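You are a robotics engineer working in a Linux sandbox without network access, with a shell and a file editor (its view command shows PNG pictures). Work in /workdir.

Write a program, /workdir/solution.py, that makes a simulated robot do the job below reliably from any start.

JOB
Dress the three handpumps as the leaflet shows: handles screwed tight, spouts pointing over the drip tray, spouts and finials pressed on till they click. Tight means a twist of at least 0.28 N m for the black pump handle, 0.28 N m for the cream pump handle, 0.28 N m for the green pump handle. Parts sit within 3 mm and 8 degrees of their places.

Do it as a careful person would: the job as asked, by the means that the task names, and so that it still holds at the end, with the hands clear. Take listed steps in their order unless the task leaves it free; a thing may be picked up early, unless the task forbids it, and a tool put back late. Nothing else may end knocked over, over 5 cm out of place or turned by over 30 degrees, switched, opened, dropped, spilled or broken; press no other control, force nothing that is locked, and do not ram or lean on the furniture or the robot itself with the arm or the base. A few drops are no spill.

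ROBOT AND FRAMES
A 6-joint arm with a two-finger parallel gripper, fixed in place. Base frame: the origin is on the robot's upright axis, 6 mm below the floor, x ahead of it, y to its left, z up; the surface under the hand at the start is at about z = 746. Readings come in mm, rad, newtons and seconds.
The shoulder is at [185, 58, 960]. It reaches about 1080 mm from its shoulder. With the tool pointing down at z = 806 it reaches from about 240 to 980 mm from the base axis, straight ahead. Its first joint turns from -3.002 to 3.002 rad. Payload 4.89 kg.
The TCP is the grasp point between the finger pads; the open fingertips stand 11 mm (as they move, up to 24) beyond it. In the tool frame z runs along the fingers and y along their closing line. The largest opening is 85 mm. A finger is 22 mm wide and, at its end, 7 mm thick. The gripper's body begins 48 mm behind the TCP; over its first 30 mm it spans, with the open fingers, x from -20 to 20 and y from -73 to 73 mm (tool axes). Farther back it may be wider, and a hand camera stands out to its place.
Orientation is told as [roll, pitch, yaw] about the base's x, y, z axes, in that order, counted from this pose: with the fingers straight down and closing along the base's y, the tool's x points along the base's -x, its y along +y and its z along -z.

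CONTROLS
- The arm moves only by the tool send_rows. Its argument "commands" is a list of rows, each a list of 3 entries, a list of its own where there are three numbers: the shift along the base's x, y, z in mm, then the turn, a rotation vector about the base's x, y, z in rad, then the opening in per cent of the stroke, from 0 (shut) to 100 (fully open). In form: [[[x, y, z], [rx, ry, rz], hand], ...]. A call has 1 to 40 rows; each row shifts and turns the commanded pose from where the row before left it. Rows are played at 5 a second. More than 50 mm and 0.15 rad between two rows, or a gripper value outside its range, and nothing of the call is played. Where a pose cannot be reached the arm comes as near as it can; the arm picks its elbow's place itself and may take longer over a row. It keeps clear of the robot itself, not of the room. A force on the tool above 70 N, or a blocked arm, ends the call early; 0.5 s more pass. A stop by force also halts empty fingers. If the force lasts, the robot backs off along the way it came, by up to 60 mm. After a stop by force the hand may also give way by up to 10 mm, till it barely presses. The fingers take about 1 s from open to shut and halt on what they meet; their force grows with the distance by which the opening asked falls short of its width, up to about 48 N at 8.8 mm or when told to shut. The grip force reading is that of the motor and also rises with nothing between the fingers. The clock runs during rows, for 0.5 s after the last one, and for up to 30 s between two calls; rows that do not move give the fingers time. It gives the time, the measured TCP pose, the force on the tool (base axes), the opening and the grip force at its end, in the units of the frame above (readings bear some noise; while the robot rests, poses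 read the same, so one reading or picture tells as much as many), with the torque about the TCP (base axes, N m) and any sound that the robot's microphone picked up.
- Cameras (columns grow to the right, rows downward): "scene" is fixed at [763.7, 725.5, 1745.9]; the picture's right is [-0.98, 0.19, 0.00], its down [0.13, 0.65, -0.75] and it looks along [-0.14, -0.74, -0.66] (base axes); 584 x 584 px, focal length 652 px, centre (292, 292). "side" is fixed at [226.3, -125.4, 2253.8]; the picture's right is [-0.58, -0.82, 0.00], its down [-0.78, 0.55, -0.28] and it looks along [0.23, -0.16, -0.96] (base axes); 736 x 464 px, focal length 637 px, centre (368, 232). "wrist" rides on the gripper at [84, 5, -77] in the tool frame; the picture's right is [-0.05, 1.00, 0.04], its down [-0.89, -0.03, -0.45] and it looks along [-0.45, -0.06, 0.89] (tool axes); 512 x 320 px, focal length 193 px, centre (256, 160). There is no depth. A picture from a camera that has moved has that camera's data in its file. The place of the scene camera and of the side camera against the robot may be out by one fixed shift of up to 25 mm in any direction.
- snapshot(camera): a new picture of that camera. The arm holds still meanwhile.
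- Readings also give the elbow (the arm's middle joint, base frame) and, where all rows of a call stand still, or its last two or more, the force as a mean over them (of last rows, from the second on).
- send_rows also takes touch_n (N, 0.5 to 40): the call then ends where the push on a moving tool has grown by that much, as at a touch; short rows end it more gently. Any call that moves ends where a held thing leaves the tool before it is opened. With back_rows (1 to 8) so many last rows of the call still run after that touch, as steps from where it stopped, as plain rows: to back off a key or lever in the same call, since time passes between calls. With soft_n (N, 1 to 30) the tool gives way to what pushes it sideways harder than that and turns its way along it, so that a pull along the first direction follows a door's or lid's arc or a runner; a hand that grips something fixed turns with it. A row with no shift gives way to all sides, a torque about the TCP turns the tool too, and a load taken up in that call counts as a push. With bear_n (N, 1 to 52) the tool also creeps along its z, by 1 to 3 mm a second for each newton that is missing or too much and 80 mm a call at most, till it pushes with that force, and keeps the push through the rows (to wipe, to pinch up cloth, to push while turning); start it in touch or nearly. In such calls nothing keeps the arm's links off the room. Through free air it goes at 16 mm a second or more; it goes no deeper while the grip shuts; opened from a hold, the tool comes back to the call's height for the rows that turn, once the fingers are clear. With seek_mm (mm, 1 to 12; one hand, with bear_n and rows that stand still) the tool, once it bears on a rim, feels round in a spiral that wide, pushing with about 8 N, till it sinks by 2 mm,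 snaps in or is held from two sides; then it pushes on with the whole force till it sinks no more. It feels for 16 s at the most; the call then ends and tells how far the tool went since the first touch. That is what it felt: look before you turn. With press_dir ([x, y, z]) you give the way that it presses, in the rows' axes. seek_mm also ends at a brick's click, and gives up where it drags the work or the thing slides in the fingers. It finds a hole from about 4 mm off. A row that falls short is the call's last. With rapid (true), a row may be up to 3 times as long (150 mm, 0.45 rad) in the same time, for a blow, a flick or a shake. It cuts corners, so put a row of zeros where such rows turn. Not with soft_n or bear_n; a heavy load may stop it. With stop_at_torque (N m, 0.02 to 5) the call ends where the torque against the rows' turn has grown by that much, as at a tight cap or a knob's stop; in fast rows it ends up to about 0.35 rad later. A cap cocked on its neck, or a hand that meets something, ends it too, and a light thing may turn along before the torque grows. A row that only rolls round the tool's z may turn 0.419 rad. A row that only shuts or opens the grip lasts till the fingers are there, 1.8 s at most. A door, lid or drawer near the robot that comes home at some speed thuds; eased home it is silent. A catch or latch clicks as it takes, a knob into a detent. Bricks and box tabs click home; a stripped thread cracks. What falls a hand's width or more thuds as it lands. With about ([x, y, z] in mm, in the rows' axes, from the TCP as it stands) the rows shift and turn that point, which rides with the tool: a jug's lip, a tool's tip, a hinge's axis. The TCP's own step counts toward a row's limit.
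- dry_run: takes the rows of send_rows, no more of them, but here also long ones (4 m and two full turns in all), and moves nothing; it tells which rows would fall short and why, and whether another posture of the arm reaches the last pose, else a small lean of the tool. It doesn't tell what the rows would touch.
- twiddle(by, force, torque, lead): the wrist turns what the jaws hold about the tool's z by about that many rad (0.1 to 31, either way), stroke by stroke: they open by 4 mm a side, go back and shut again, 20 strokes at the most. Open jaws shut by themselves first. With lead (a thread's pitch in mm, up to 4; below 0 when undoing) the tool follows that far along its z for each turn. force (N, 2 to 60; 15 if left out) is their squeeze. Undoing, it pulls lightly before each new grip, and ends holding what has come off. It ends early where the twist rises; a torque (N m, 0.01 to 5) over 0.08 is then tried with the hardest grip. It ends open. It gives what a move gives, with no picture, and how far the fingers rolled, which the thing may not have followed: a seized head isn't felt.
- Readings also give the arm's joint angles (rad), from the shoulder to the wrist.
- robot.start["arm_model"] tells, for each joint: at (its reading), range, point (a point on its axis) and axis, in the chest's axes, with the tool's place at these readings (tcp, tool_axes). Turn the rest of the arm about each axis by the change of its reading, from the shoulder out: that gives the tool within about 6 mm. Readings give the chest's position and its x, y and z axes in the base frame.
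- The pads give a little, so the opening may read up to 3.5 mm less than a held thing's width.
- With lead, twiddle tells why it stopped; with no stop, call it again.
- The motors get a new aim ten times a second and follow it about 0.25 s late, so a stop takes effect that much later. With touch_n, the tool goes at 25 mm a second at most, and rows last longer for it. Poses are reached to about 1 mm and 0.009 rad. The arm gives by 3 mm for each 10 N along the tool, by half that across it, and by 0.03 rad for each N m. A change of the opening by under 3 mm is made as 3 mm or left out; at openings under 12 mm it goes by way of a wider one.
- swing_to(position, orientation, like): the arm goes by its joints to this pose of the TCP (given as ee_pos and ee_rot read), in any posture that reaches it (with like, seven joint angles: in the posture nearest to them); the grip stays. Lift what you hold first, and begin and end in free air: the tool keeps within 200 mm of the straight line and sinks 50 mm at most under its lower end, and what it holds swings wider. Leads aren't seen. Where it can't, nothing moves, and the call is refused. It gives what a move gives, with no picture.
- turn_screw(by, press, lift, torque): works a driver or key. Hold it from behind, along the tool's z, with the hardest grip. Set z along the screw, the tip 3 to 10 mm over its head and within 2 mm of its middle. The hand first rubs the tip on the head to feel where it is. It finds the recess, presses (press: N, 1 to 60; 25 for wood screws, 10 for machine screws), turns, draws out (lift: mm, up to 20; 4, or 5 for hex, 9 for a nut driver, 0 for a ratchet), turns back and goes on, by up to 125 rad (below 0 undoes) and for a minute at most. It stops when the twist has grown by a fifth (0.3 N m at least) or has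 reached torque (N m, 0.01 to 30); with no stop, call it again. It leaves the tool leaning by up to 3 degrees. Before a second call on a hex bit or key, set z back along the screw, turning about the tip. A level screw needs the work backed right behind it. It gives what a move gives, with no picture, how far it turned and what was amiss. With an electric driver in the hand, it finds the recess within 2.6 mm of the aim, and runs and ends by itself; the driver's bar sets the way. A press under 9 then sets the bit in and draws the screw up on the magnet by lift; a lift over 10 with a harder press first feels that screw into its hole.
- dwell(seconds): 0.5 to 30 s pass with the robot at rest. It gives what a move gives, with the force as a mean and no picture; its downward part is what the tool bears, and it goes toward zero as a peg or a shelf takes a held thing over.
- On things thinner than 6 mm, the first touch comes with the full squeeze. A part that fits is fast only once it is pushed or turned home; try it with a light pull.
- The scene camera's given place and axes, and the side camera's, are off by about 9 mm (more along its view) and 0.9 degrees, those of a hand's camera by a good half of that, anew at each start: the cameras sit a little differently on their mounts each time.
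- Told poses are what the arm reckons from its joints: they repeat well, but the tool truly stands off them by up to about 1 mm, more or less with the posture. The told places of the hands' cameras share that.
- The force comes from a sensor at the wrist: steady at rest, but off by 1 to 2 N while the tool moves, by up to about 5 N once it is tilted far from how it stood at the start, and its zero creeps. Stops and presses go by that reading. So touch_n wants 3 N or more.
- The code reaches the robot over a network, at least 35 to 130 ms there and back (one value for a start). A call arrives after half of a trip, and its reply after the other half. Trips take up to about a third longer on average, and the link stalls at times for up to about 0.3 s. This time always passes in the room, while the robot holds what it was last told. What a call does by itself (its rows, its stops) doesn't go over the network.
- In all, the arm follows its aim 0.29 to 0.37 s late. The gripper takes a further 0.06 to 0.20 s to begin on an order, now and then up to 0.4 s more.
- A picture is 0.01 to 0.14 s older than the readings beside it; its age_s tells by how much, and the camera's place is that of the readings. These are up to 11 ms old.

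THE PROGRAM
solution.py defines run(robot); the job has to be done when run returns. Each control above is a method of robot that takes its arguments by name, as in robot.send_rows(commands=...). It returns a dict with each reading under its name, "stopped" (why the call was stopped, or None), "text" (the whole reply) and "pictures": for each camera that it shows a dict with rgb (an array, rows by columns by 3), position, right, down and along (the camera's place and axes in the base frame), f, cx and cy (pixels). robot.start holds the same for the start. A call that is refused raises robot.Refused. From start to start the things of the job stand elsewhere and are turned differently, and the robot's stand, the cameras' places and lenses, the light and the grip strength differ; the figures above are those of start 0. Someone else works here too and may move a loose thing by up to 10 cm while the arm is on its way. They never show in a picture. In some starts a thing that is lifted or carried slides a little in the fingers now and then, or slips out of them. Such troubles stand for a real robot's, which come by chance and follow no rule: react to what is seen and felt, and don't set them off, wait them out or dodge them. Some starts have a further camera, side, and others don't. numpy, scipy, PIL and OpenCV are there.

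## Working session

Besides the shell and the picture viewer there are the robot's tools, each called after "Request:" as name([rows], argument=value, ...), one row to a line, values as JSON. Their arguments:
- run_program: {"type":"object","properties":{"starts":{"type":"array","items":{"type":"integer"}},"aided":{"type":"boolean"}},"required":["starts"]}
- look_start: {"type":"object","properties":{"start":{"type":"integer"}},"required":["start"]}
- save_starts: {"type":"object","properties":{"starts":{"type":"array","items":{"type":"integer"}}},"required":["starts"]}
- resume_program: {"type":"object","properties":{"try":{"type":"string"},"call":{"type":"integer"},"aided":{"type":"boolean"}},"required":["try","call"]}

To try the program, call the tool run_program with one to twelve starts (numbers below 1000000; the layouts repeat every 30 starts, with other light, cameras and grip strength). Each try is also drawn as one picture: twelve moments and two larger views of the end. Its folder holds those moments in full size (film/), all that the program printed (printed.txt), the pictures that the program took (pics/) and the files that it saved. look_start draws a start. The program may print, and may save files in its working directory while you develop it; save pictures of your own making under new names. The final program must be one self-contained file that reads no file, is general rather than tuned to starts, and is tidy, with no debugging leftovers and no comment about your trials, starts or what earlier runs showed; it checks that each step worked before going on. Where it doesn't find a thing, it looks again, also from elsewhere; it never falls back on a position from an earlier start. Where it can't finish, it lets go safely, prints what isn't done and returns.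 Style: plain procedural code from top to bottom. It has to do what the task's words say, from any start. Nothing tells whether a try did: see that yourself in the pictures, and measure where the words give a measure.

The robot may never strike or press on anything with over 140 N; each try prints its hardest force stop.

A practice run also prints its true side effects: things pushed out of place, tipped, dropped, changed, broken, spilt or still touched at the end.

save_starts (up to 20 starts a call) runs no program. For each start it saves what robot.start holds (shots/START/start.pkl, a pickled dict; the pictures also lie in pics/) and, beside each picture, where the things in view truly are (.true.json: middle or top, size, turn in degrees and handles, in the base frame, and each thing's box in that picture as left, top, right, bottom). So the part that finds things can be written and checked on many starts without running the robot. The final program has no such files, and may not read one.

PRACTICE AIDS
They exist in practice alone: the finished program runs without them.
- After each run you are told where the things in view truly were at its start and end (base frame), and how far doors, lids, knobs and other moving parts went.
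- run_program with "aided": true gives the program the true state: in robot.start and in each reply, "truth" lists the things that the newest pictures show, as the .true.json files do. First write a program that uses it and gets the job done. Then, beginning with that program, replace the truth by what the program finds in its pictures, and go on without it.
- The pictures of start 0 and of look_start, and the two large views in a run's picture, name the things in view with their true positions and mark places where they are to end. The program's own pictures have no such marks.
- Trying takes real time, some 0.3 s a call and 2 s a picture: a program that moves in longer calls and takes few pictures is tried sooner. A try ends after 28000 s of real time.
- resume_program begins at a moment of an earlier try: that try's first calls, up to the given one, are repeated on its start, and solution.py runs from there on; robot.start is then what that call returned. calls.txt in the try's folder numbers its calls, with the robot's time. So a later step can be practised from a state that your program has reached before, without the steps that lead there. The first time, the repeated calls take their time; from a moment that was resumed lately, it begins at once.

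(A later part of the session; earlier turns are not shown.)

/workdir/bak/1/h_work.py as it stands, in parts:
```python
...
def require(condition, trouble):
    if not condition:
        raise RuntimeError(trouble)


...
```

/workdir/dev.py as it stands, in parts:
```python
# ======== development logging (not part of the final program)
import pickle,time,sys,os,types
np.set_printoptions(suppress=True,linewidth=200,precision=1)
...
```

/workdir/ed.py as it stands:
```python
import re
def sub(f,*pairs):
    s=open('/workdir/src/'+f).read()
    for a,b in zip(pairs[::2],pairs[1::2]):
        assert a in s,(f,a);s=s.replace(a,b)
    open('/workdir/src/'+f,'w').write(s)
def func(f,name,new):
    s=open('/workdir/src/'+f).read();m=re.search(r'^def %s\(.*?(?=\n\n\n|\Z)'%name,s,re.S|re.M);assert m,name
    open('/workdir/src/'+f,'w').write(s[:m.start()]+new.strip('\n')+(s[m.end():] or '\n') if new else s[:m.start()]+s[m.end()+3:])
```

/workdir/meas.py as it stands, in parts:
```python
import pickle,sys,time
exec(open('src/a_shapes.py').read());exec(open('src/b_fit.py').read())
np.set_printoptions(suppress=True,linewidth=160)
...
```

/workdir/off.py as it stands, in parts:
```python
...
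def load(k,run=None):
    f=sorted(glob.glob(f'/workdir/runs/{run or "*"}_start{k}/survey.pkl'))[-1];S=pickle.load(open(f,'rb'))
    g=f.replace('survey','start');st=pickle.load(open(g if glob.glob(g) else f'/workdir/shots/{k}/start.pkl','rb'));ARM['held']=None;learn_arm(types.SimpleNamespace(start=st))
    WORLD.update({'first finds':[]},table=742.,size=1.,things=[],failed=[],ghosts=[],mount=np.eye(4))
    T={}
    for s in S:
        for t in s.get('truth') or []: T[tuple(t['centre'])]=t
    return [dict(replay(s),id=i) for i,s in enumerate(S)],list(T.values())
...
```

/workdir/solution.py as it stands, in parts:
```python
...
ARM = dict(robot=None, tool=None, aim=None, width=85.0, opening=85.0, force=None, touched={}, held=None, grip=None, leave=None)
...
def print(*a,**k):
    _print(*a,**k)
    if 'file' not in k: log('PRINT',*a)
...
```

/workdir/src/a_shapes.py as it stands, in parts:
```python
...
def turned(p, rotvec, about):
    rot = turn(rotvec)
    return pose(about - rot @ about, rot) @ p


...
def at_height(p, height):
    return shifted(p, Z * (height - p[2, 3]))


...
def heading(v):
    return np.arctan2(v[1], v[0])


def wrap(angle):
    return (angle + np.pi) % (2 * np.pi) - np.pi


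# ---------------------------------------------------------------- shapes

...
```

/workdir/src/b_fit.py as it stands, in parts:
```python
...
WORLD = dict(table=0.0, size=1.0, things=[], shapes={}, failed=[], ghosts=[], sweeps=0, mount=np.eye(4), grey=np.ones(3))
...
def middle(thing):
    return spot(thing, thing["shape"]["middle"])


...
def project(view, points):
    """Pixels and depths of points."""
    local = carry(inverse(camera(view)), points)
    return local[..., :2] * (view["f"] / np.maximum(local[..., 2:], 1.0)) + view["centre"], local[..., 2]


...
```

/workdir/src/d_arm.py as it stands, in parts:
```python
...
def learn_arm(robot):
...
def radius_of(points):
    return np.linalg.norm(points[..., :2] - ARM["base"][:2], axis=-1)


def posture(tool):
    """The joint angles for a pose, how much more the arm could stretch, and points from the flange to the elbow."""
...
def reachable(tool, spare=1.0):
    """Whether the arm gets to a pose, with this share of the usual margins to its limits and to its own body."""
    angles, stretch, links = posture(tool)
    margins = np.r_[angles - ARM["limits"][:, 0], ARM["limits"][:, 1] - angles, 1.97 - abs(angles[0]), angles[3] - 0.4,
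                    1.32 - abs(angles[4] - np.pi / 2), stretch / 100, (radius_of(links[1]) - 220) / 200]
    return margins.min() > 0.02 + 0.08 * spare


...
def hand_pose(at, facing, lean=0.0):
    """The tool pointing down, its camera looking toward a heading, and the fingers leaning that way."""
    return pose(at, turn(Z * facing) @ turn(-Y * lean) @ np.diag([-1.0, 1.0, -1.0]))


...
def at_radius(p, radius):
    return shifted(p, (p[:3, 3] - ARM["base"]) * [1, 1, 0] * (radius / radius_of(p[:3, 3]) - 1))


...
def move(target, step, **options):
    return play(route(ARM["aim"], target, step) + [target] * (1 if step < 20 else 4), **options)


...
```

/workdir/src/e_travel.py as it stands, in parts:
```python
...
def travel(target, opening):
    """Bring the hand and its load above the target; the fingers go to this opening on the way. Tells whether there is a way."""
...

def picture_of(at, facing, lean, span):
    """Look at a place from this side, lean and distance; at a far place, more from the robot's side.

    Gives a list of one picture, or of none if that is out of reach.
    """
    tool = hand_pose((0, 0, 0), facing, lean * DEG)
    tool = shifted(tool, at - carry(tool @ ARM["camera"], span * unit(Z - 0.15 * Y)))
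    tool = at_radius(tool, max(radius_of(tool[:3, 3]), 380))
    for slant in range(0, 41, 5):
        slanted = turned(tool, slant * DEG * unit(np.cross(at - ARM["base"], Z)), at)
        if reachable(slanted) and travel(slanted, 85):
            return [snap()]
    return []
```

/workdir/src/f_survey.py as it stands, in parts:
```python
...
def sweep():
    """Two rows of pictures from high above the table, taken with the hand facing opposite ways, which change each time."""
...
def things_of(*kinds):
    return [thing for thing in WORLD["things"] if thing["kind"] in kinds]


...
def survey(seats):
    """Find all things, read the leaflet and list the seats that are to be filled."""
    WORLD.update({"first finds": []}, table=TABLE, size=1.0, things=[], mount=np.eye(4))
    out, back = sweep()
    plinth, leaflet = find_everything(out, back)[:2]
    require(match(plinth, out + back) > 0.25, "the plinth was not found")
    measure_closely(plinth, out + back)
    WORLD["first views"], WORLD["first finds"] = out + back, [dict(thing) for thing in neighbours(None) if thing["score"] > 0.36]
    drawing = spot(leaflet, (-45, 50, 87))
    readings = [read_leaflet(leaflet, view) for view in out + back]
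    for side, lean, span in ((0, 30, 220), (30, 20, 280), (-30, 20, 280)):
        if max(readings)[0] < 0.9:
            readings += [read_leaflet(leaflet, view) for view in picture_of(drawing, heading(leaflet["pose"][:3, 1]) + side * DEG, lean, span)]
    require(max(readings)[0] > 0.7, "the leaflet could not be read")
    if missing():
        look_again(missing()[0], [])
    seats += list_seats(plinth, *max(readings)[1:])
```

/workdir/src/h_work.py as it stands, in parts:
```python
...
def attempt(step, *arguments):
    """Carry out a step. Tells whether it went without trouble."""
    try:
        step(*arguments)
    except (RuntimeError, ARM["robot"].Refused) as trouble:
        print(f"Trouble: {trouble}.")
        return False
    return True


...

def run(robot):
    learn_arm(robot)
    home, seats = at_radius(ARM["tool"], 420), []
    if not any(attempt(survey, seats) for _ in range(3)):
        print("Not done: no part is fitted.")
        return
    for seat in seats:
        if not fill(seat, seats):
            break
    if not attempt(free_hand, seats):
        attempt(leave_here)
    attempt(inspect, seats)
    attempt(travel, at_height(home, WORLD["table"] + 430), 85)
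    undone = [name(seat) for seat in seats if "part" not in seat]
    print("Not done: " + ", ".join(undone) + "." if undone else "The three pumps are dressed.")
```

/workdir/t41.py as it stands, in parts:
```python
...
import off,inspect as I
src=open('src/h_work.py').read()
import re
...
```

```bash
cd /workdir && cat > /tmp/e.py <<'E'
from ed import *
sub('h_work.py','except (RuntimeError, ARM["robot"].Refused) as trouble:','except Exception as trouble:')
E
PYTHONPATH=. python3 /tmp/e.py && mkdir -p bak/15 && cp src/*.py bak/15/ && cat src/[a-w]_*.py > solution.py && python3 - <<'E'
import ast,re,builtins
src=open('/workdir/solution.py').read();t=ast.parse(src)
names=[n.id for n in ast.walk(t) if isinstance(n,ast.Name) and isinstance(n.ctx,ast.Load)]
defs=[n.name for n in t.body if isinstance(n,ast.FunctionDef)]+[x.id for n in t.body if isinstance(n,ast.Assign) for tt in n.targets for x in ast.walk(tt) if isinstance(x,ast.Name)]
print('unused',[d for d in defs if d not in names],'dups',[d for d in set(defs) if defs.count(d)>1])
for f in t.body:
    if isinstance(f,ast.FunctionDef):
        st={n.id for n in ast.walk(f) if isinstance(n,ast.Name) and isinstance(n.ctx,ast.Store)}|{a.arg for n in ast.walk(f) if isinstance(n,ast.arguments) for a in n.args+[x for x in (n.vararg,n.kwarg) if x]}
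        ld={n.id for n in ast.walk(f) if isinstance(n,ast.Name) and isinstance(n.ctx,ast.Load)}
        u=st-ld-{'_'}; m=ld-st-set(defs)-set(dir(builtins))-{'np','cv2','itertools','functools','ConvexHull','cKDTree','Rotation'}
        if u or m: print(f.name,'unused',u,'undefined',m)
print(len(src.splitlines()),max(map(len,src.splitlines())),re.findall(r'open\(|truth|pickle|trial',src))
E
```

```text
unused ['wrap', 'run'] dups []
survey unused {'seats'} undefined set()
attempt unused set() undefined {'trouble'}
1949 144 []
```

```bash
cd /workdir && cat > /tmp/e.py <<'E'
from ed import *
sub('a_shapes.py','''def wrap(angle):
    return (angle + np.pi) % (2 * np.pi) - np.pi


''','')
E
PYTHONPATH=. python3 /tmp/e.py && sed -i 's/^import pickle,time,sys,os,types$/&\nwrap=lambda a:(a+np.pi)%(2*np.pi)-np.pi/' dev.py && echo 'wrap=lambda a:(a+np.pi)%(2*np.pi)-np.pi' >> off.py && cp src/*.py bak/15/ && cat src/[a-w]_*.py > solution.py && python3 -c "import solution" && grep -c "wrap(" solution.py; cat t20.py; head -20 off.py
```

```text
0
from off import *
import os,collections
A=collections.defaultdict(list);B=collections.defaultdict(list)
for d in sorted(glob.glob('runs/'+sys.argv[1])):
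    run=d.split('/')[1]
    if not os.path.exists(d+'/shots.pkl'): continue
    S=open_run(run);ns=list(S);v,t,T=shot(run,ns[-1]);T=[q for n in ns[-3:] for q in S[n]['truth'] or []]
    for t in WORLD['things']:
        q=t.get('mounted') and true_of(t,T)
        if q: A[t['kind']].append(np.array(q['size'])/size(t));B[t['kind']].append(np.r_[(np.array(q['centre'])-middle(t))@t['pose'][:3,:3],0 if t['kind'] in ROUND else (q['yaw']-heading(t['pose'][:3,0])/DEG+90)%180-90,q.get('tilt') or 0])
for k in A:
    c=make_shape(k,'red')['corners'];print(k,np.mean(A[k],0),c.max(0)-c.min(0),'off',np.mean(B[k],0),'max',np.abs(B[k]).max(0))
"""offline helpers"""
import pickle,types,time,glob,sys
exec(''.join(open(f).read() for f in sorted(glob.glob('/workdir/src/[a-w]_*.py'))))
np.set_printoptions(suppress=True,precision=2,linewidth=200)
def replay(shot):
    ARM['robot'].snapshot=lambda camera:dict(pictures=dict(wrist=shot['pic']))
    ARM.update(tool=shot['tool'],aim=shot['tool'],width=shot['width']);return snap()
def load(k,run=None):
    f=sorted(glob.glob(f'/workdir/runs/{run or "*"}_start{k}/survey.pkl'))[-1];S=pickle.load(open(f,'rb'))
    g=f.replace('survey','start');st=pickle.load(open(g if glob.glob(g) else f'/workdir/shots/{k}/start.pkl','rb'));ARM['held']=None;learn_arm(types.SimpleNamespace(start=st))
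    WORLD.update({'first finds':[]},table=742.,size=1.,things=[],failed=[],ghosts=[],mount=np.eye(4))
    T={}
    for s in S:
        for t in s.get('truth') or []: T[tuple(t['centre'])]=t
    return [dict(replay(s),id=i) for i,s in enumerate(S)],list(T.values())
def overlay(view,things,z=1):
    im=cv2.resize(np.float32(view['rgb']),None,fx=z,fy=z,interpolation=cv2.INTER_CUBIC).clip(0,255).astype(np.uint8)
    C=dict(ferrule=(0,255,255),finial=(255,0,255),collar=(0,0,255))
    for t in things:
        if t['pose'] is None: continue
```

Request:
run_program(starts=[129,130,131,132,133,134,135,136])

```text
start 129: the program ran to its end; ended at 1857 s after 769 calls; force stops 0; side effects: none; picture: runs/049_start129/film.png
truly, at the start (base frame, mm): drip tray middle [474.0, -242.0, 751.0], turned -149.0 degrees; drip grid middle [450.0, -479.0, 755.0], turned -34.0 degrees; pillar collar middle [620.0, -16.0, 748.0], turned 59.0 degrees; red pump clip middle [661.0, -660.0, 776.0], turned 107.0 degrees; handle ferrule middle [758.0, 86.0, 754.0], turned -136.0 degrees; pillar collar middle [752.0, -8.0, 748.0], turned 98.0 degrees; blue pump clip middle [265.0, -662.0, 776.0], turned 42.0 degrees; handle ferrule middle [971.0, -113.0, 754.0], turned -79.0 degrees; pillar collar middle [911.0, -291.0, 748.0], turned -1.0 degrees; yellow pump clip middle [407.0, -557.0, 776.0], turned 49.0 degrees; handle ferrule middle [991.0, -179.0, 754.0], turned -8.0 degrees; black pump handle middle [621.0, -102.0, 756.0], turned 64.0 degrees; brass finial middle [1069.0, -189.0, 754.0], turned -34.0 degrees; swan neck spout middle [264.0, -556.0, 838.0], turned -134.0 degrees; cream pump handle middle [866.0, -258.0, 764.0], turned 121.0 degrees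; brass finial middle [925.0, -169.0, 754.0], turned -152.0 degrees
truly, at the end (base frame, mm): drip tray middle [728.0, -377.0, 757.0], turned -129.0 degrees; drip grid middle [727.0, -377.0, 765.0], turned 50.0 degrees; pillar collar middle [706.0, -216.0, 777.0], turned 110.0 degrees; red pump clip middle [696.0, -208.0, 851.0], turned -130.0 degrees; handle ferrule middle [705.0, -216.0, 844.0], turned 169.0 degrees; pillar collar middle [636.0, -300.0, 777.0], turned -107.0 degrees; blue pump clip middle [626.0, -292.0, 851.0], turned -130.0 degrees; handle ferrule middle [635.0, -300.0, 844.0], turned 46.0 degrees; pillar collar middle [566.0, -384.0, 777.0], turned 169.0 degrees; yellow pump clip middle [557.0, -377.0, 851.0], turned -131.0 degrees; handle ferrule middle [566.0, -385.0, 844.0], turned 147.0 degrees; black pump handle middle [705.0, -216.0, 939.0], turned 85.0 degrees; brass finial middle [636.0, -300.0, 1026.0], turned 121.0 degrees; swan neck spout middle [770.0, -270.0, 855.0], turned -129.0 degrees; cream pump handle middle [636.0, -300.0, 939.0], turned 115.0 degrees; brass finial middle [566.0, -384.0, 1026.0], turned 3.0 degrees
Trouble: the yellow clip is not where it was.
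The three pumps are dressed.

start 130: the program ran to its end; ended at 1875 s after 762 calls; force stops 0; side effects: none; picture: runs/049_start130/film.png
truly, at the start (base frame, mm): drip tray middle [386.0, -441.0, 760.0], turned -43.0 degrees; drip grid middle [536.0, -219.0, 764.0], turned -139.0 degrees; pillar collar middle [935.0, 90.0, 757.0], turned 57.0 degrees; red pump clip middle [380.0, -532.0, 785.0], turned -125.0 degrees; handle ferrule middle [812.0, -301.0, 763.0], turned -24.0 degrees; pillar collar middle [664.0, 98.0, 757.0], turned -54.0 degrees; blue pump clip middle [227.0, -512.0, 785.0], turned 26.0 degrees; handle ferrule middle [947.0, -274.0, 763.0], turned 69.0 degrees; pillar collar middle [625.0, -9.0, 757.0], turned -44.0 degrees; yellow pump clip middle [379.0, -802.0, 785.0], turned 73.0 degrees; handle ferrule middle [527.0, -98.0, 763.0], turned -88.0 degrees; black pump handle middle [857.0, -49.0, 778.0], turned -176.0 degrees; brass finial middle [738.0, 165.0, 763.0], turned 87.0 degrees; swan neck spout middle [326.0, -590.0, 844.0], turned -123.0 degrees; cream pump handle middle [690.0, -24.0, 765.0], turned -139.0 degrees; brass finial middle [866.0, -181.0, 763.0], turned -170.0 degrees
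truly, at the end (base frame, mm): drip tray middle [684.0, -370.0, 766.0], turned -131.0 degrees; drip grid middle [683.0, -369.0, 773.0], turned 49.0 degrees; pillar collar middle [598.0, -295.0, 786.0], turned -44.0 degrees; red pump clip middle [658.0, -208.0, 856.0], turned -131.0 degrees; handle ferrule middle [598.0, -294.0, 849.0], turned 160.0 degrees; pillar collar middle [667.0, -216.0, 786.0], turned 101.0 degrees; blue pump clip middle [590.0, -286.0, 856.0], turned -131.0 degrees; handle ferrule middle [529.0, -373.0, 849.0], turned 12.0 degrees; pillar collar middle [529.0, -372.0, 786.0], turned 110.0 degrees; yellow pump clip middle [520.0, -365.0, 856.0], turned -131.0 degrees; handle ferrule middle [667.0, -216.0, 849.0], turned 171.0 degrees; black pump handle middle [667.0, -215.0, 941.0], turned 11.0 degrees; brass finial middle [667.0, -215.0, 1024.0], turned -45.0 degrees; swan neck spout middle [728.0, -268.0, 860.0], turned -131.0 degrees; cream pump handle middle [598.0, -294.0, 941.0], turned -96.0 degrees; brass finial middle [598.0, -294.0, 1024.0], turned -16.0 degrees
Trouble: the hand met something on its way down to the tray.
The three pumps are dressed.

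start 131: the program ran to its end; ended at 1842 s after 745 calls; force stops 0; side effects: none; picture: runs/049_start131/film.png
truly, at the start (base frame, mm): drip tray middle [474.0, -402.0, 742.0], turned -129.0 degrees; drip grid middle [337.0, -693.0, 746.0], turned 148.0 degrees; pillar collar middle [448.0, -312.0, 739.0], turned -59.0 degrees; red pump clip middle [194.0, -500.0, 770.0], turned 81.0 degrees; handle ferrule middle [821.0, -387.0, 745.0], turned 128.0 degrees; pillar collar middle [616.0, -163.0, 739.0], turned -38.0 degrees; blue pump clip middle [607.0, -697.0, 770.0], turned -101.0 degrees; handle ferrule middle [969.0, -158.0, 745.0], turned 14.0 degrees; pillar collar middle [718.0, -586.0, 739.0], turned -7.0 degrees; yellow pump clip middle [357.0, -372.0, 770.0], turned 172.0 degrees; handle ferrule middle [687.0, -253.0, 745.0], turned 4.0 degrees; black pump handle middle [722.0, -208.0, 748.0], turned -146.0 degrees; brass finial middle [872.0, -451.0, 746.0], turned -71.0 degrees; swan neck spout middle [139.0, -685.0, 836.0], turned -134.0 degrees; cream pump handle middle [913.0, -126.0, 758.0], turned -75.0 degrees; brass finial middle [913.0, -466.0, 746.0], turned 138.0 degrees
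truly, at the end (base frame, mm): drip tray middle [625.0, -569.0, 748.0], turned 43.0 degrees; drip grid middle [624.0, -569.0, 757.0], turned -137.0 degrees; pillar collar middle [536.0, -476.0, 771.0], turned -90.0 degrees; red pump clip middle [613.0, -385.0, 849.0], turned -137.0 degrees; handle ferrule middle [537.0, -476.0, 842.0], turned 7.0 degrees; pillar collar middle [452.0, -557.0, 771.0], turned -174.0 degrees; blue pump clip middle [528.0, -466.0, 849.0], turned -136.0 degrees; handle ferrule middle [452.0, -556.0, 842.0], turned 146.0 degrees; pillar collar middle [622.0, -396.0, 771.0], turned 141.0 degrees; yellow pump clip middle [443.0, -547.0, 849.0], turned -137.0 degrees; handle ferrule middle [622.0, -396.0, 842.0], turned -57.0 degrees; black pump handle middle [622.0, -395.0, 944.0], turned 140.0 degrees; brass finial middle [537.0, -476.0, 1036.0], turned 78.0 degrees; swan neck spout middle [684.0, -461.0, 853.0], turned -137.0 degrees; cream pump handle middle [537.0, -476.0, 944.0], turned 148.0 degrees; brass finial middle [452.0, -556.0, 1036.0], turned -75.0 degrees
Trouble: the collar is not where it was.
The three pumps are dressed.

start 132: the program ran to its end; ended at 1930 s after 779 calls; force stops 0; side effects: none; picture: runs/049_start132/film.png
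truly, at the start (base frame, mm): drip tray middle [461.0, -258.0, 757.0], turned -133.0 degrees; drip grid middle [294.0, -493.0, 761.0], turned -17.0 degrees; pillar collar middle [652.0, -17.0, 754.0], turned -130.0 degrees; red pump clip middle [492.0, -562.0, 784.0], turned -83.0 degrees; handle ferrule middle [624.0, -127.0, 760.0], turned 55.0 degrees; pillar collar middle [529.0, 2.0, 754.0], turned 35.0 degrees; blue pump clip middle [222.0, -780.0, 784.0], turned 119.0 degrees; handle ferrule middle [505.0, -119.0, 760.0], turned -113.0 degrees; pillar collar middle [794.0, -185.0, 754.0], turned -90.0 degrees; yellow pump clip middle [367.0, -220.0, 784.0], turned 146.0 degrees; handle ferrule middle [801.0, -263.0, 760.0], turned 5.0 degrees; black pump handle middle [847.0, 68.0, 763.0], turned 75.0 degrees; brass finial middle [902.0, -220.0, 761.0], turned 33.0 degrees; swan neck spout middle [230.0, -573.0, 847.0], turned -136.0 degrees; cream pump handle middle [756.0, 166.0, 763.0], turned -124.0 degrees; brass finial middle [585.0, -50.0, 761.0], turned 2.0 degrees
truly, at the end (base frame, mm): drip tray middle [650.0, -404.0, 763.0], turned -129.0 degrees; drip grid middle [649.0, -403.0, 772.0], turned -129.0 degrees; pillar collar middle [553.0, -326.0, 785.0], turned 26.0 degrees; red pump clip middle [614.0, -231.0, 860.0], turned -129.0 degrees; handle ferrule middle [624.0, -239.0, 853.0], turned 61.0 degrees; pillar collar middle [625.0, -239.0, 785.0], turned -166.0 degrees; blue pump clip middle [544.0, -319.0, 860.0], turned -127.0 degrees; handle ferrule middle [483.0, -414.0, 853.0], turned 29.0 degrees; pillar collar middle [484.0, -414.0, 785.0], turned 66.0 degrees; yellow pump clip middle [474.0, -406.0, 860.0], turned -127.0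 degrees; handle ferrule middle [554.0, -326.0, 853.0], turned 131.0 degrees; black pump handle middle [624.0, -239.0, 952.0], turned 134.0 degrees; brass finial middle [554.0, -326.0, 1040.0], turned -171.0 degrees; swan neck spout middle [692.0, -293.0, 865.0], turned -128.0 degrees; cream pump handle middle [554.0, -326.0, 952.0], turned -14.0 degrees; brass finial middle [624.0, -239.0, 1040.0], turned 158.0 degrees
Trouble: the spout slipped out of the fingers.
Trouble: the yellow clip is not where it was.
The three pumps are dressed.

start 133: the program ran to its end; ended at 0 s after 0 calls; force stops 0; side effects: none; picture: runs/049_start133/film.png
truly, at the start (base frame, mm): drip tray middle [156.0, -648.0, 743.0], turned -56.0 degrees; drip grid middle [280.0, -488.0, 747.0], turned -118.0 degrees; pillar collar middle [520.0, -356.0, 739.0], turned 153.0 degrees; red pump clip middle [243.0, -1005.0, 770.0], turned 37.0 degrees; handle ferrule middle [894.0, -361.0, 746.0], turned 60.0 degrees; pillar collar middle [633.0, -622.0, 739.0], turned 44.0 degrees; blue pump clip middle [331.0, -907.0, 770.0], turned -75.0 degrees; handle ferrule middle [611.0, -379.0, 746.0], turned 12.0 degrees; pillar collar middle [618.0, -492.0, 739.0], turned 150.0 degrees; yellow pump clip middle [90.0, -734.0, 770.0], turned 124.0 degrees; handle ferrule middle [799.0, -267.0, 746.0], turned 63.0 degrees; black pump handle middle [680.0, -585.0, 754.0], turned 86.0 degrees; brass finial middle [333.0, -312.0, 746.0], turned 123.0 degrees; swan neck spout middle [-22.0, -812.0, 835.0], turned -145.0 degrees; cream pump handle middle [637.0, -458.0, 761.0], turned -24.0 degrees; brass finial middle [515.0, -188.0, 746.0], turned -53.0 degrees
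truly, at the end (base frame, mm): drip tray middle [156.0, -648.0, 743.0], turned -56.0 degrees; drip grid middle [280.0, -488.0, 747.0], turned -118.0 degrees; pillar collar middle [520.0, -356.0, 739.0], turned 153.0 degrees; red pump clip middle [243.0, -1005.0, 770.0], turned 37.0 degrees; handle ferrule middle [894.0, -361.0, 746.0], turned 60.0 degrees; pillar collar middle [633.0, -622.0, 739.0], turned 44.0 degrees; blue pump clip middle [331.0, -907.0, 770.0], turned -75.0 degrees; handle ferrule middle [611.0, -379.0, 746.0], turned 12.0 degrees; pillar collar middle [618.0, -492.0, 739.0], turned 150.0 degrees; yellow pump clip middle [90.0, -734.0, 770.0], turned 124.0 degrees; handle ferrule middle [799.0, -267.0, 746.0], turned 63.0 degrees; black pump handle middle [680.0, -585.0, 754.0], turned 86.0 degrees; brass finial middle [333.0, -312.0, 746.0], turned 123.0 degrees; swan neck spout middle [-22.0, -812.0, 835.0], turned -145.0 degrees; cream pump handle middle [637.0, -458.0, 761.0], turned -24.0 degrees; brass finial middle [515.0, -188.0, 746.0], turned -53.0 degrees
Trouble: axis 2 is out of bounds for array of dimension 1.
Trouble: axis 2 is out of bounds for array of dimension 1.
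Trouble: axis 2 is out of bounds for array of dimension 1.
Not done: no part is fitted.

start 134: the program ran to its end; ended at 1896 s after 778 calls; force stops 0; side effects: none; picture: runs/049_start134/film.png
truly, at the start (base frame, mm): drip tray middle [435.0, -251.0, 750.0], turned -138.0 degrees; drip grid middle [383.0, -520.0, 755.0], turned -41.0 degrees; pillar collar middle [666.0, -108.0, 747.0], turned -62.0 degrees; red pump clip middle [365.0, -635.0, 778.0], turned 95.0 degrees; handle ferrule middle [795.0, -163.0, 754.0], turned 128.0 degrees; pillar collar middle [816.0, -321.0, 747.0], turned -60.0 degrees; blue pump clip middle [257.0, -522.0, 778.0], turned -2.0 degrees; handle ferrule middle [871.0, -263.0, 754.0], turned 53.0 degrees; pillar collar middle [557.0, -55.0, 747.0], turned 160.0 degrees; yellow pump clip middle [486.0, -786.0, 778.0], turned -3.0 degrees; handle ferrule middle [761.0, -63.0, 754.0], turned 28.0 degrees; black pump handle middle [753.0, 79.0, 756.0], turned -28.0 degrees; brass finial middle [818.0, 2.0, 754.0], turned 144.0 degrees; swan neck spout middle [165.0, -605.0, 845.0], turned -128.0 degrees; cream pump handle middle [970.0, -98.0, 770.0], turned -61.0 degrees; brass finial middle [763.0, -476.0, 754.0], turned 116.0 degrees
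truly, at the end (base frame, mm): drip tray middle [661.0, -454.0, 757.0], turned -132.0 degrees; drip grid middle [660.0, -454.0, 765.0], turned -133.0 degrees; pillar collar middle [564.0, -366.0, 779.0], turned -30.0 degrees; red pump clip middle [635.0, -269.0, 859.0], turned -133.0 degrees; handle ferrule middle [564.0, -366.0, 852.0], turned 85.0 degrees; pillar collar middle [484.0, -453.0, 779.0], turned -28.0 degrees; blue pump clip middle [554.0, -357.0, 859.0], turned -133.0 degrees; handle ferrule middle [483.0, -453.0, 852.0], turned -84.0 degrees; pillar collar middle [643.0, -278.0, 779.0], turned 177.0 degrees; yellow pump clip middle [475.0, -444.0, 859.0], turned -132.0 degrees; handle ferrule middle [644.0, -279.0, 852.0], turned -37.0 degrees; black pump handle middle [644.0, -278.0, 956.0], turned -22.0 degrees; brass finial middle [644.0, -278.0, 1049.0], turned 11.0 degrees; swan neck spout middle [711.0, -340.0, 864.0], turned -134.0 degrees; cream pump handle middle [564.0, -366.0, 956.0], turned -22.0 degrees; brass finial middle [564.0, -365.0, 1049.0], turned -175.0 degrees
Trouble: the yellow clip slipped out of the fingers.
The three pumps are dressed.

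start 135: the program ran to its end; ended at 1666 s after 715 calls; force stops 0; side effects: none; picture: runs/049_start135/film.png
truly, at the start (base frame, mm): drip tray middle [267.0, -408.0, 750.0], turned -108.0 degrees; drip grid middle [240.0, -694.0, 754.0], turned -47.0 degrees; pillar collar middle [487.0, -257.0, 747.0], turned 158.0 degrees; red pump clip middle [411.0, -839.0, 777.0], turned -58.0 degrees; handle ferrule middle [458.0, -42.0, 753.0], turned 45.0 degrees; pillar collar middle [774.0, -130.0, 747.0], turned -37.0 degrees; blue pump clip middle [78.0, -574.0, 777.0], turned 59.0 degrees; handle ferrule middle [645.0, -37.0, 753.0], turned 63.0 degrees; pillar collar middle [664.0, -397.0, 747.0], turned 4.0 degrees; yellow pump clip middle [24.0, -951.0, 777.0], turned -78.0 degrees; handle ferrule middle [650.0, -477.0, 753.0], turned -167.0 degrees; black pump handle middle [580.0, -418.0, 767.0], turned 159.0 degrees; brass finial middle [765.0, -485.0, 754.0], turned -102.0 degrees; swan neck spout middle [30.0, -692.0, 842.0], turned -121.0 degrees; cream pump handle middle [663.0, -178.0, 770.0], turned 117.0 degrees; brass finial middle [490.0, -177.0, 754.0], turned -27.0 degrees
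truly, at the end (base frame, mm): drip tray middle [486.0, -566.0, 756.0], turned -131.0 degrees; drip grid middle [485.0, -565.0, 765.0], turned 49.0 degrees; pillar collar middle [314.0, -569.0, 778.0], turned -153.0 degrees; red pump clip middle [455.0, -387.0, 856.0], turned -131.0 degrees; handle ferrule middle [466.0, -395.0, 848.0], turned 50.0 degrees; pillar collar middle [389.0, -483.0, 778.0], turned 12.0 degrees; blue pump clip middle [380.0, -474.0, 856.0], turned -131.0 degrees; handle ferrule middle [314.0, -570.0, 848.0], turned 127.0 degrees; pillar collar middle [464.0, -395.0, 778.0], turned 158.0 degrees; yellow pump clip middle [305.0, -561.0, 856.0], turned -129.0 degrees; handle ferrule middle [390.0, -483.0, 848.0], turned -14.0 degrees; black pump handle middle [465.0, -395.0, 949.0], turned -67.0 degrees; brass finial middle [314.0, -569.0, 1040.0], turned 127.0 degrees; swan neck spout middle [532.0, -454.0, 860.0], turned -131.0 degrees; cream pump handle middle [390.0, -482.0, 949.0], turned -66.0 degrees; brass finial middle [465.0, -395.0, 1040.0], turned 127.0 degrees
The three pumps are dressed.

start 136: the program ran to its end; ended at 1642 s after 703 calls; force stops 0; side effects: none; picture: runs/049_start136/film.png
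truly, at the start (base frame, mm): drip tray middle [383.0, -348.0, 758.0], turned -141.0 degrees; drip grid middle [339.0, -626.0, 762.0], turned -58.0 degrees; pillar collar middle [496.0, -167.0, 755.0], turned 103.0 degrees; red pump clip middle [113.0, -809.0, 783.0], turned 10.0 degrees; handle ferrule middle [760.0, 39.0, 761.0], turned -168.0 degrees; pillar collar middle [772.0, -369.0, 755.0], turned 130.0 degrees; blue pump clip middle [217.0, -376.0, 783.0], turned 131.0 degrees; handle ferrule middle [678.0, -31.0, 761.0], turned 130.0 degrees; pillar collar middle [1002.0, -131.0, 755.0], turned 101.0 degrees; yellow pump clip middle [56.0, -721.0, 783.0], turned -9.0 degrees; handle ferrule middle [574.0, -244.0, 761.0], turned -175.0 degrees; black pump handle middle [738.0, -318.0, 764.0], turned 135.0 degrees; brass finial middle [675.0, -244.0, 762.0], turned 44.0 degrees; swan neck spout middle [232.0, -605.0, 843.0], turned -148.0 degrees; cream pump handle middle [726.0, -36.0, 764.0], turned -2.0 degrees; brass finial middle [621.0, -526.0, 762.0], turned -67.0 degrees
truly, at the end (base frame, mm): drip tray middle [582.0, -495.0, 764.0], turned -138.0 degrees; drip grid middle [581.0, -493.0, 772.0], turned 42.0 degrees; pillar collar middle [581.0, -337.0, 784.0], turned 131.0 degrees; red pump clip middle [574.0, -327.0, 856.0], turned -138.0 degrees; handle ferrule middle [503.0, -407.0, 849.0], turned 156.0 degrees; pillar collar middle [424.0, -480.0, 784.0], turned -7.0 degrees; blue pump clip middle [495.0, -399.0, 856.0], turned -137.0 degrees; handle ferrule middle [581.0, -336.0, 849.0], turned -98.0 degrees; pillar collar middle [503.0, -407.0, 784.0], turned 9.0 degrees; yellow pump clip middle [416.0, -471.0, 856.0], turned -138.0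 degrees; handle ferrule middle [424.0, -479.0, 849.0], turned 19.0 degrees; black pump handle middle [582.0, -336.0, 942.0], turned -115.0 degrees; brass finial middle [503.0, -408.0, 1026.0], turned -168.0 degrees; swan neck spout middle [636.0, -397.0, 860.0], turned -138.0 degrees; cream pump handle middle [503.0, -408.0, 942.0], turned 153.0 degrees; brass finial middle [582.0, -336.0, 1026.0], turned 81.0 degrees
The three pumps are dressed.
```

Request:
save_starts(starts=[133])

```text
start 133: the simulator could not run this start; take another
```

```bash
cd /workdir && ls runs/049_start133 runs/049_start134
```

```text
runs/049_start133:
film
film.png
pics
printed.txt
solution.py

runs/049_start134:
calls.txt
film
film.png
pics
printed.txt
solution.py
```

View /workdir/runs/049_start133/film.png

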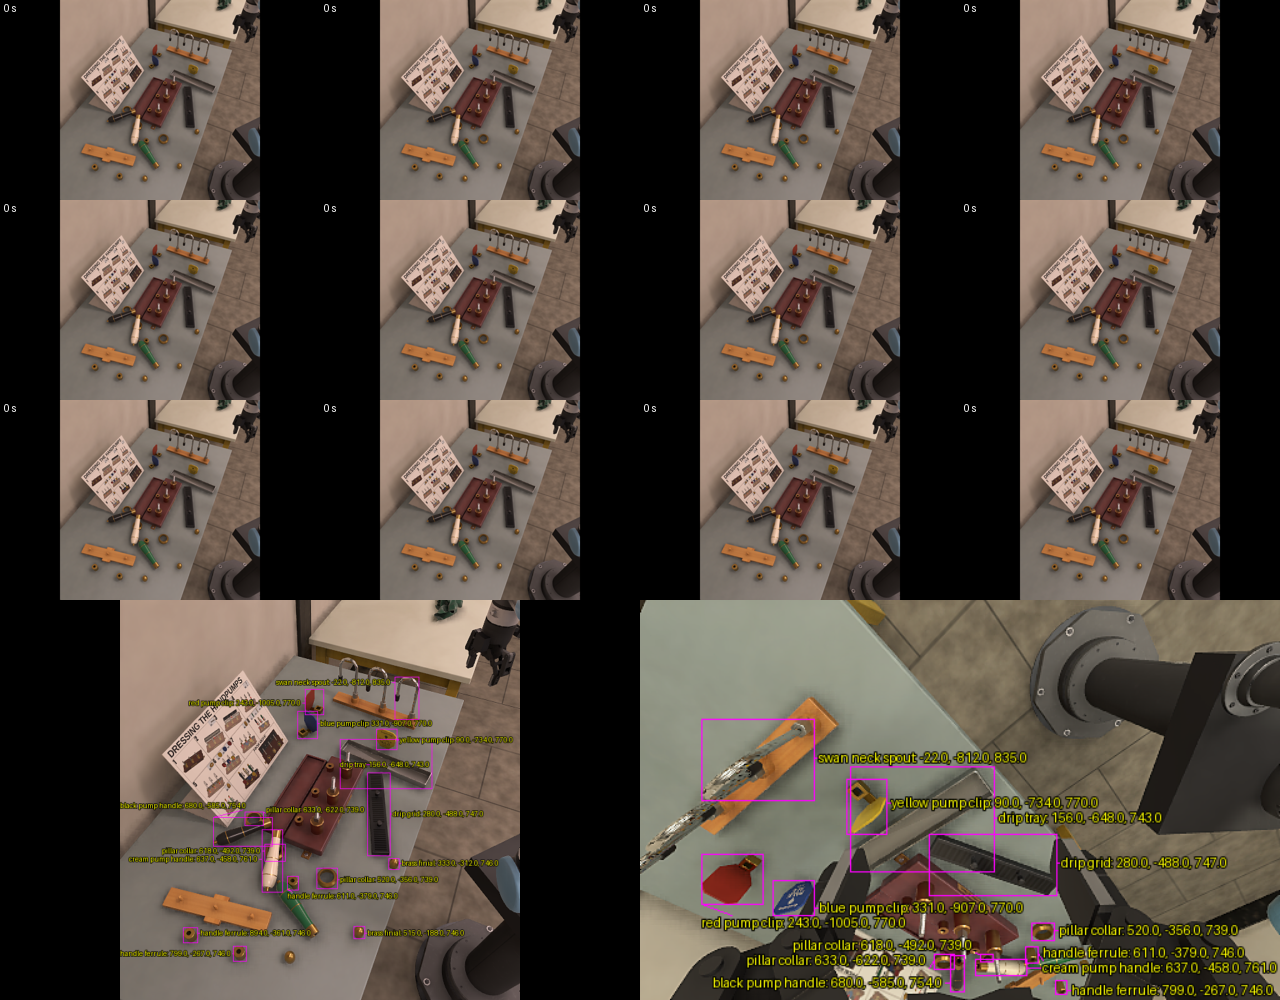

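```bash
cd /workdir && ls runs/049_start133/pics shots; cat runs/049_start133/pics/*wrist.json; cat runs/049_start133/pics/*scene.json; cat runs/049_start133/printed.txt; free -m; ps aux --sort=-%mem | head -5
```

```text
runs/049_start133/pics:
000_scene.json
000_scene.png
000_side.json
000_side.png
000_wrist.json
000_wrist.png

shots:
0
1
10
11
12
13
14
15
16
17
18
19
2
20
21
22
23
24
25
26
27
28
29
3
30
4
5
53
6
7
8
83
9
{"position": [-134.8, -572.4, 1157.9], "right": [0.0242, 0.9991, 0.0335], "down": [0.8617, -0.0378, 0.5059], "along": [0.5067, 0.0166, -0.8619], "f": 213.4, "cx": 256.0, "cy": 160.0, "age_s": 0.019}{"position": [753.1, 74.5, 1714.2], "right": [-0.8987, 0.4385, 0.0], "down": [0.3511, 0.7197, -0.599], "along": [-0.2626, -0.5383, -0.8008], "f": 571.5, "cx": 292.0, "cy": 292.0, "age_s": 0.017}Trouble: axis 2 is out of bounds for array of dimension 1.
Trouble: axis 2 is out of bounds for array of dimension 1.
Trouble: axis 2 is out of bounds for array of dimension 1.
Not done: no part is fitted.
               total        used        free      shared  buff/cache   available
Mem:            3983         318        3708          13         161        3665
Swap:              0           0           0
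USER       PID %CPU %MEM    VSZ   RSS TTY      STAT START   TIME COMMAND
root         1  0.3  0.3  69112 15928 ?        S<Ll Jan05   6:18 /process_api --firecracker-init --addr 0.0.0.0:2024 --max-ws-buffer-size 32768 --block-local-connections --log-vsock-port 5002 --control-vsock-port 5001 --listen-vsock-port 2024 --tcp-readiness-only --auth-required
agent    15233  0.0  0.1   7112  4216 ?        R    05:23   0:00 ps aux --sort=-%mem
agent     1183  0.0  0.0   5908  3280 ?        Ss   Jan05   0:00 bash /dev/fd/3
```

Request:
save_starts(starts=[133,3013,3043,3073,3103,3133,3163,3193,3003,3033,3063,3093,3023,3053,3083,3113,3015,3045,3075,3105])

```text
shots/133: start.pkl, pics/000_scene.true.json, pics/000_wrist.true.json, pics/000_side.true.json
shots/3013: start.pkl, pics/000_scene.true.json, pics/000_wrist.true.json, pics/000_side.true.json
shots/3043: start.pkl, pics/000_scene.true.json, pics/000_wrist.true.json, pics/000_side.true.json
shots/3073: start.pkl, pics/000_scene.true.json, pics/000_wrist.true.json, pics/000_side.true.json
shots/3103: start.pkl, pics/000_scene.true.json, pics/000_wrist.true.json, pics/000_side.true.json
shots/3133: start.pkl, pics/000_scene.true.json, pics/000_wrist.true.json, pics/000_side.true.json
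shots/3163: start.pkl, pics/000_scene.true.json, pics/000_wrist.true.json, pics/000_side.true.json
shots/3193: start.pkl, pics/000_scene.true.json, pics/000_wrist.true.json, pics/000_side.true.json
shots/3003: start.pkl, pics/000_scene.true.json, pics/000_wrist.true.json, pics/000_side.true.json
shots/3033: start.pkl, pics/000_scene.true.json, pics/000_wrist.true.json, pics/000_side.true.json
shots/3063: start.pkl, pics/000_scene.true.json, pics/000_wrist.true.json, pics/000_side.true.json
shots/3093: start.pkl, pics/000_scene.true.json, pics/000_wrist.true.json, pics/000_side.true.json
shots/3023: start.pkl, pics/000_scene.true.json, pics/000_wrist.true.json, pics/000_side.true.json
shots/3053: start.pkl, pics/000_scene.true.json, pics/000_wrist.true.json, pics/000_side.true.json
shots/3083: start.pkl, pics/000_scene.true.json, pics/000_wrist.true.json, pics/000_side.true.json
shots/3113: start.pkl, pics/000_scene.true.json, pics/000_wrist.true.json, pics/000_side.true.json
shots/3015: start.pkl, pics/000_scene.true.json, pics/000_wrist.true.json, pics/000_side.true.json
shots/3045: start.pkl, pics/000_scene.true.json, pics/000_wrist.true.json, pics/000_side.true.json
shots/3075: start.pkl, pics/000_scene.true.json, pics/000_wrist.true.json, pics/000_side.true.json
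shots/3105: start.pkl, pics/000_scene.true.json, pics/000_wrist.true.json, pics/000_side.true.json
```

```bash
cd /workdir && cat > t63.py <<'E'
import glob,json,numpy as np
out={}
for f in glob.glob('runs/*/pics/000_wrist.json'):
    k=int(f.split('start')[1].split('/')[0]);j=json.load(open(f))
    if abs(j['along'][0]-.47)<.12 and abs(j['right'][1]-1)<.02:
        p=np.array(j['position'])+[84,0,-77]-[60,0,0];r=np.hypot(*p[:2]);out[k]=(np.arctan2(p[1],p[0])-np.arcsin(134/r),r,p[2])
np.set_printoptions(suppress=True,precision=2,linewidth=200)
a=np.array([(k,*v) for k,v in out.items()]);a=a[a[:,1].argsort()];print(len(a));print(a[:8]);print(a[-5:]);print(a.min(0),a.max(0))
E
python3 t63.py
```

```text
110
[[ 133.     -1.99  583.03 1080.9 ]
 [  32.     -1.92  511.74 1120.3 ]
 [  65.     -1.88  566.1  1116.5 ]
 [  63.     -1.88  444.1  1072.4 ]
 [ 103.     -1.7   557.15 1080.4 ]
 [ 105.     -1.69  525.1  1066.8 ]
 [  64.     -1.67  507.8  1055.  ]
 [  57.     -1.65  481.07 1119.6 ]]
[[ 134.      0.07  506.75 1065.6 ]
 [  53.      0.14  394.3  1104.5 ]
 [  59.      0.42  411.48 1092.3 ]
 [ 119.      0.65  561.73 1129.9 ]
 [  89.      1.49  577.48 1122.7 ]]
[   0.     -1.99  387.76 1040.5 ] [ 136.      1.49  623.05 1148.3 ]
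```

```bash
cd /workdir && export OMP_NUM_THREADS=1 OPENBLAS_NUM_THREADS=1 && cat > t64.py <<'E'
from off import *
import off,json,os
def fake_play(poses,**k):
    off.ARM.update(tool=poses[-1],aim=poses[-1]);PATH.extend(poses)
off.play=fake_play;off.snap=lambda:dict(told=ARM['tool']@ARM['camera'],f=F,centre=np.array([256,160]))
for d in sorted(glob.glob('shots/*'),key=lambda d:int(d[6:])):
    k=int(d[6:])
    if not int(sys.argv[1])<=k<=int(sys.argv[2]): continue
    st=pickle.load(open(d+'/start.pkl','rb'));ARM['held']=None;learn_arm(types.SimpleNamespace(start=st));F=st['pictures']['wrist']['f']
    WORLD.update(table=744.,things=[],sweeps=0);PATH=[];t0=ARM['tool']
    q=np.delete(st['joint angles'],2);err=np.abs(posture(t0)[0]-q).max();ok=reachable(t0,0)
    rows=sweep();T={}
    for f in glob.glob(d+'/pics/*.true.json'):
        j=json.load(open(f));j=j if isinstance(j,list) else next(v for v in j.values() if isinstance(v,list))
        for t in j: T[tuple(t['centre'])]=t
    C=np.array(list(T));r=radius_of(C);pan=np.arctan2(C[:,1],C[:,0]-60)-np.arcsin(134/r)
    seen=sum(((np.abs(project(v,C)[0]-[256,110])<[250,105]).all(1)) for v in rows[0]+rows[1]) if rows[0]+rows[1] else np.zeros(1)
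    print(k,'q',q[[0,5]],'err %.2f'%err,ok,[len(x) for x in rows],'r %d-%d'%(r.min(),r.max()),list(T.values())[r.argmax()]['name'][-7:],'pan %.2f %.2f'%(pan.min(),pan.max()),'seen',seen.min(),'z',int(t0[2,3]))
E
python3 t64.py 100 99999
```

```text
133 q [-2. -2.] err 0.00 False [0, 0] r 414-1021 mp clip pan -1.84 -0.52 seen 0.0 z 1080
3003 q [-0.59 -0.59] err 0.00 True [7, 5] r 410-976 mp clip pan -1.88 -0.58 seen 1 z 1093
3013 q [-0.85 -0.84] err 0.00 True [7, 5] r 414-1021 mp clip pan -1.84 -0.52 seen 1 z 1031
3015 q [-1.06 -1.07] err 0.00 True [7, 5] r 400-951 mp clip pan -1.81 -0.29 seen 2 z 1077
3023 q [-0.78 -0.78] err 0.00 True [7, 5] r 327-997 mp clip pan -1.26 0.30 seen 3 z 1047
3033 q [-0.9 -0.9] err 0.00 True [7, 5] r 410-976 mp clip pan -1.88 -0.60 seen 2 z 1133
3043 q [-1.95 -1.95] err 0.00 True [7, 5] r 414-1021 mp clip pan -1.84 -0.52 seen 2 z 1093
3045 q [-0.28 -0.28] err 0.00 True [7, 5] r 400-951 mp clip pan -1.81 -0.29 seen 3 z 1062
3053 q [-0.79 -0.79] err 0.00 True [7, 5] r 327-997 mp clip pan -1.26 0.31 seen 1 z 1078
3063 q [-1.55 -1.56] err 0.00 True [7, 5] r 410-976 mp clip pan -1.88 -0.61 seen 2 z 1111
3073 q [-0.81 -0.81] err 0.00 True [7, 5] r 414-1021 mp clip pan -1.84 -0.52 seen 1 z 1045
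3075 q [-0.51 -0.51] err 0.00 True [7, 5] r 400-951 mp clip pan -1.81 -0.29 seen 2 z 1111
3083 q [-0.69 -0.69] err 0.00 True [7, 5] r 326-997 mp clip pan -1.26 0.30 seen 2 z 1078
3093 q [-0.96 -0.96] err 0.00 True [7, 5] r 410-976 mp clip pan -1.88 -0.58 seen 1 z 1112
3103 q [-1.04 -1.04] err 0.00 True [7, 5] r 414-1021 mp clip pan -1.84 -0.52 seen 2 z 1100
3105 q [-1.84 -1.84] err 0.00 True [7, 5] r 399-951 mp clip pan -1.81 -0.29 seen 3 z 1130
3113 q [0.25 0.25] err 0.00 True [7, 5] r 327-998 mp clip pan -1.26 0.31 seen 3 z 1090
3133 q [-1.17 -1.17] err 0.00 True [7, 5] r 414-1021 mp clip pan -1.84 -0.52 seen 2 z 1125
3163 q [-1.92 -1.92] err 0.00 True [7, 5] r 414-1021 mp clip pan -1.84 -0.52 seen 1 z 1061
3193 q [-1.66 -1.66] err 0.00 True [7, 5] r 414-1021 mp clip pan -1.84 -0.52 seen 2 z 1072
```

```bash
cd /workdir && export OMP_NUM_THREADS=1 OPENBLAS_NUM_THREADS=1 && cat > /tmp/e.py <<'E'
from ed import *
sub('e_travel.py','''def picture_of(''','''def swing_in():
    """Turn an arm that stands far round to one side toward the front, into the range in which ways are planned."""
    pan = posture(ARM["tool"])[0][0]
    if abs(pan) > 1.8:
        stopped = move(turned(ARM["tool"], Z * (1.75 * np.sign(pan) - pan), ARM["base"]), 30)
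        require(not stopped, f"the arm did not get round ({stopped})")


def picture_of(''')
sub('f_survey.py','''    out, back = sweep()
''','''    swing_in()
    out, back = sweep()
    require(out and back, "the hand did not get over the table")
''')
sub('h_work.py','''    home, seats = at_radius(ARM["tool"], 420), []
''','''    seats = []
''','''    attempt(travel, at_height(home, WORLD["table"] + 430), 85)
''','''    attempt(withdraw)
''','''def run(robot):''','''def withdraw():
    """Bring the open hand high up between the robot and the pumps."""
    at = middle(things_of("plinth")[0])
    clear = at_radius(hand_pose(at + 430 * Z, heading(at - ARM["base"])), 380)
    require(travel(clear, 85), "there is no way back from the pumps")


def run(robot):''')
E
grep -q swing_in src/e_travel.py || PYTHONPATH=. python3 /tmp/e.py; sed -i 's/rows=sweep()/swing_in();rows=sweep()/' t64.py && python3 t64.py 133 133; tail -32 src/h_work.py
```

```text
133 q [-2. -2.] err 0.00 False [7, 5] r 414-1021 mp clip pan -1.84 -0.52 seen 1 z 1080
def inspect(seats):
    """Look at the pumps from three sides; a seat whose part does not show there counts as empty."""
    plinth, views = things_of("plinth")[0], []
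    for side in (-90, 0, 90):
        views += picture_of(spot(plinth, (0, 50, 120)), heading(plinth["pose"][:3, 1]) + side * DEG, 40, 320)
    for seat in seats:
        if "part" in seat and support(seat["part"], views) < 0.25:
            del seat["part"]


def withdraw():
    """Bring the open hand high up between the robot and the pumps."""
    at = middle(things_of("plinth")[0])
    clear = at_radius(hand_pose(at + 430 * Z, heading(at - ARM["base"])), 380)
    require(travel(clear, 85), "there is no way back from the pumps")


def run(robot):
    learn_arm(robot)
    seats = []
    if not any(attempt(survey, seats) for _ in range(3)):
        print("Not done: no part is fitted.")
        return
    for seat in seats:
        if not fill(seat, seats):
            break
    if not attempt(free_hand, seats):
        attempt(leave_here)
    attempt(inspect, seats)
    attempt(withdraw)
    undone = [name(seat) for seat in seats if "part" not in seat]
    print("Not done: " + ", ".join(undone) + "." if undone else "The three pumps are dressed.")
```

Request:
save_starts(starts=[500010,500011,500012,500013,500014,500015,500016,500017,500018,500019,500020,500021,500022,500023,500024,500025,500026,500027,500028,500029])

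```text
shots/500010: start.pkl, pics/000_scene.true.json, pics/000_wrist.true.json, pics/000_side.true.json
shots/500011: start.pkl, pics/000_scene.true.json, pics/000_wrist.true.json, pics/000_side.true.json
shots/500012: start.pkl, pics/000_scene.true.json, pics/000_wrist.true.json, pics/000_side.true.json
shots/500013: start.pkl, pics/000_scene.true.json, pics/000_wrist.true.json, pics/000_side.true.json
shots/500014: start.pkl, pics/000_scene.true.json, pics/000_wrist.true.json, pics/000_side.true.json
shots/500015: start.pkl, pics/000_scene.true.json, pics/000_wrist.true.json, pics/000_side.true.json
shots/500016: start.pkl, pics/000_scene.true.json, pics/000_wrist.true.json, pics/000_side.true.json
shots/500017: start.pkl, pics/000_scene.true.json, pics/000_wrist.true.json, pics/000_side.true.json
shots/500018: start.pkl, pics/000_scene.true.json, pics/000_wrist.true.json, pics/000_side.true.json
shots/500019: start.pkl, pics/000_scene.true.json, pics/000_wrist.true.json, pics/000_side.true.json
shots/500020: start.pkl, pics/000_scene.true.json, pics/000_wrist.true.json, pics/000_side.true.json
shots/500021: start.pkl, pics/000_scene.true.json, pics/000_wrist.true.json, pics/000_side.true.json
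shots/500022: start.pkl, pics/000_scene.true.json, pics/000_wrist.true.json, pics/000_side.true.json
shots/500023: start.pkl, pics/000_scene.true.json, pics/000_wrist.true.json, pics/000_side.true.json
shots/500024: start.pkl, pics/000_scene.true.json, pics/000_wrist.true.json, pics/000_side.true.json
shots/500025: start.pkl, pics/000_scene.true.json, pics/000_wrist.true.json, pics/000_side.true.json
shots/500026: start.pkl, pics/000_scene.true.json, pics/000_wrist.true.json, pics/000_side.true.json
shots/500027: start.pkl, pics/000_scene.true.json, pics/000_wrist.true.json, pics/000_side.true.json
shots/500028: start.pkl, pics/000_scene.true.json, pics/000_wrist.true.json, pics/000_side.true.json
shots/500029: start.pkl, pics/000_scene.true.json, pics/000_wrist.true.json, pics/000_side.true.json
```

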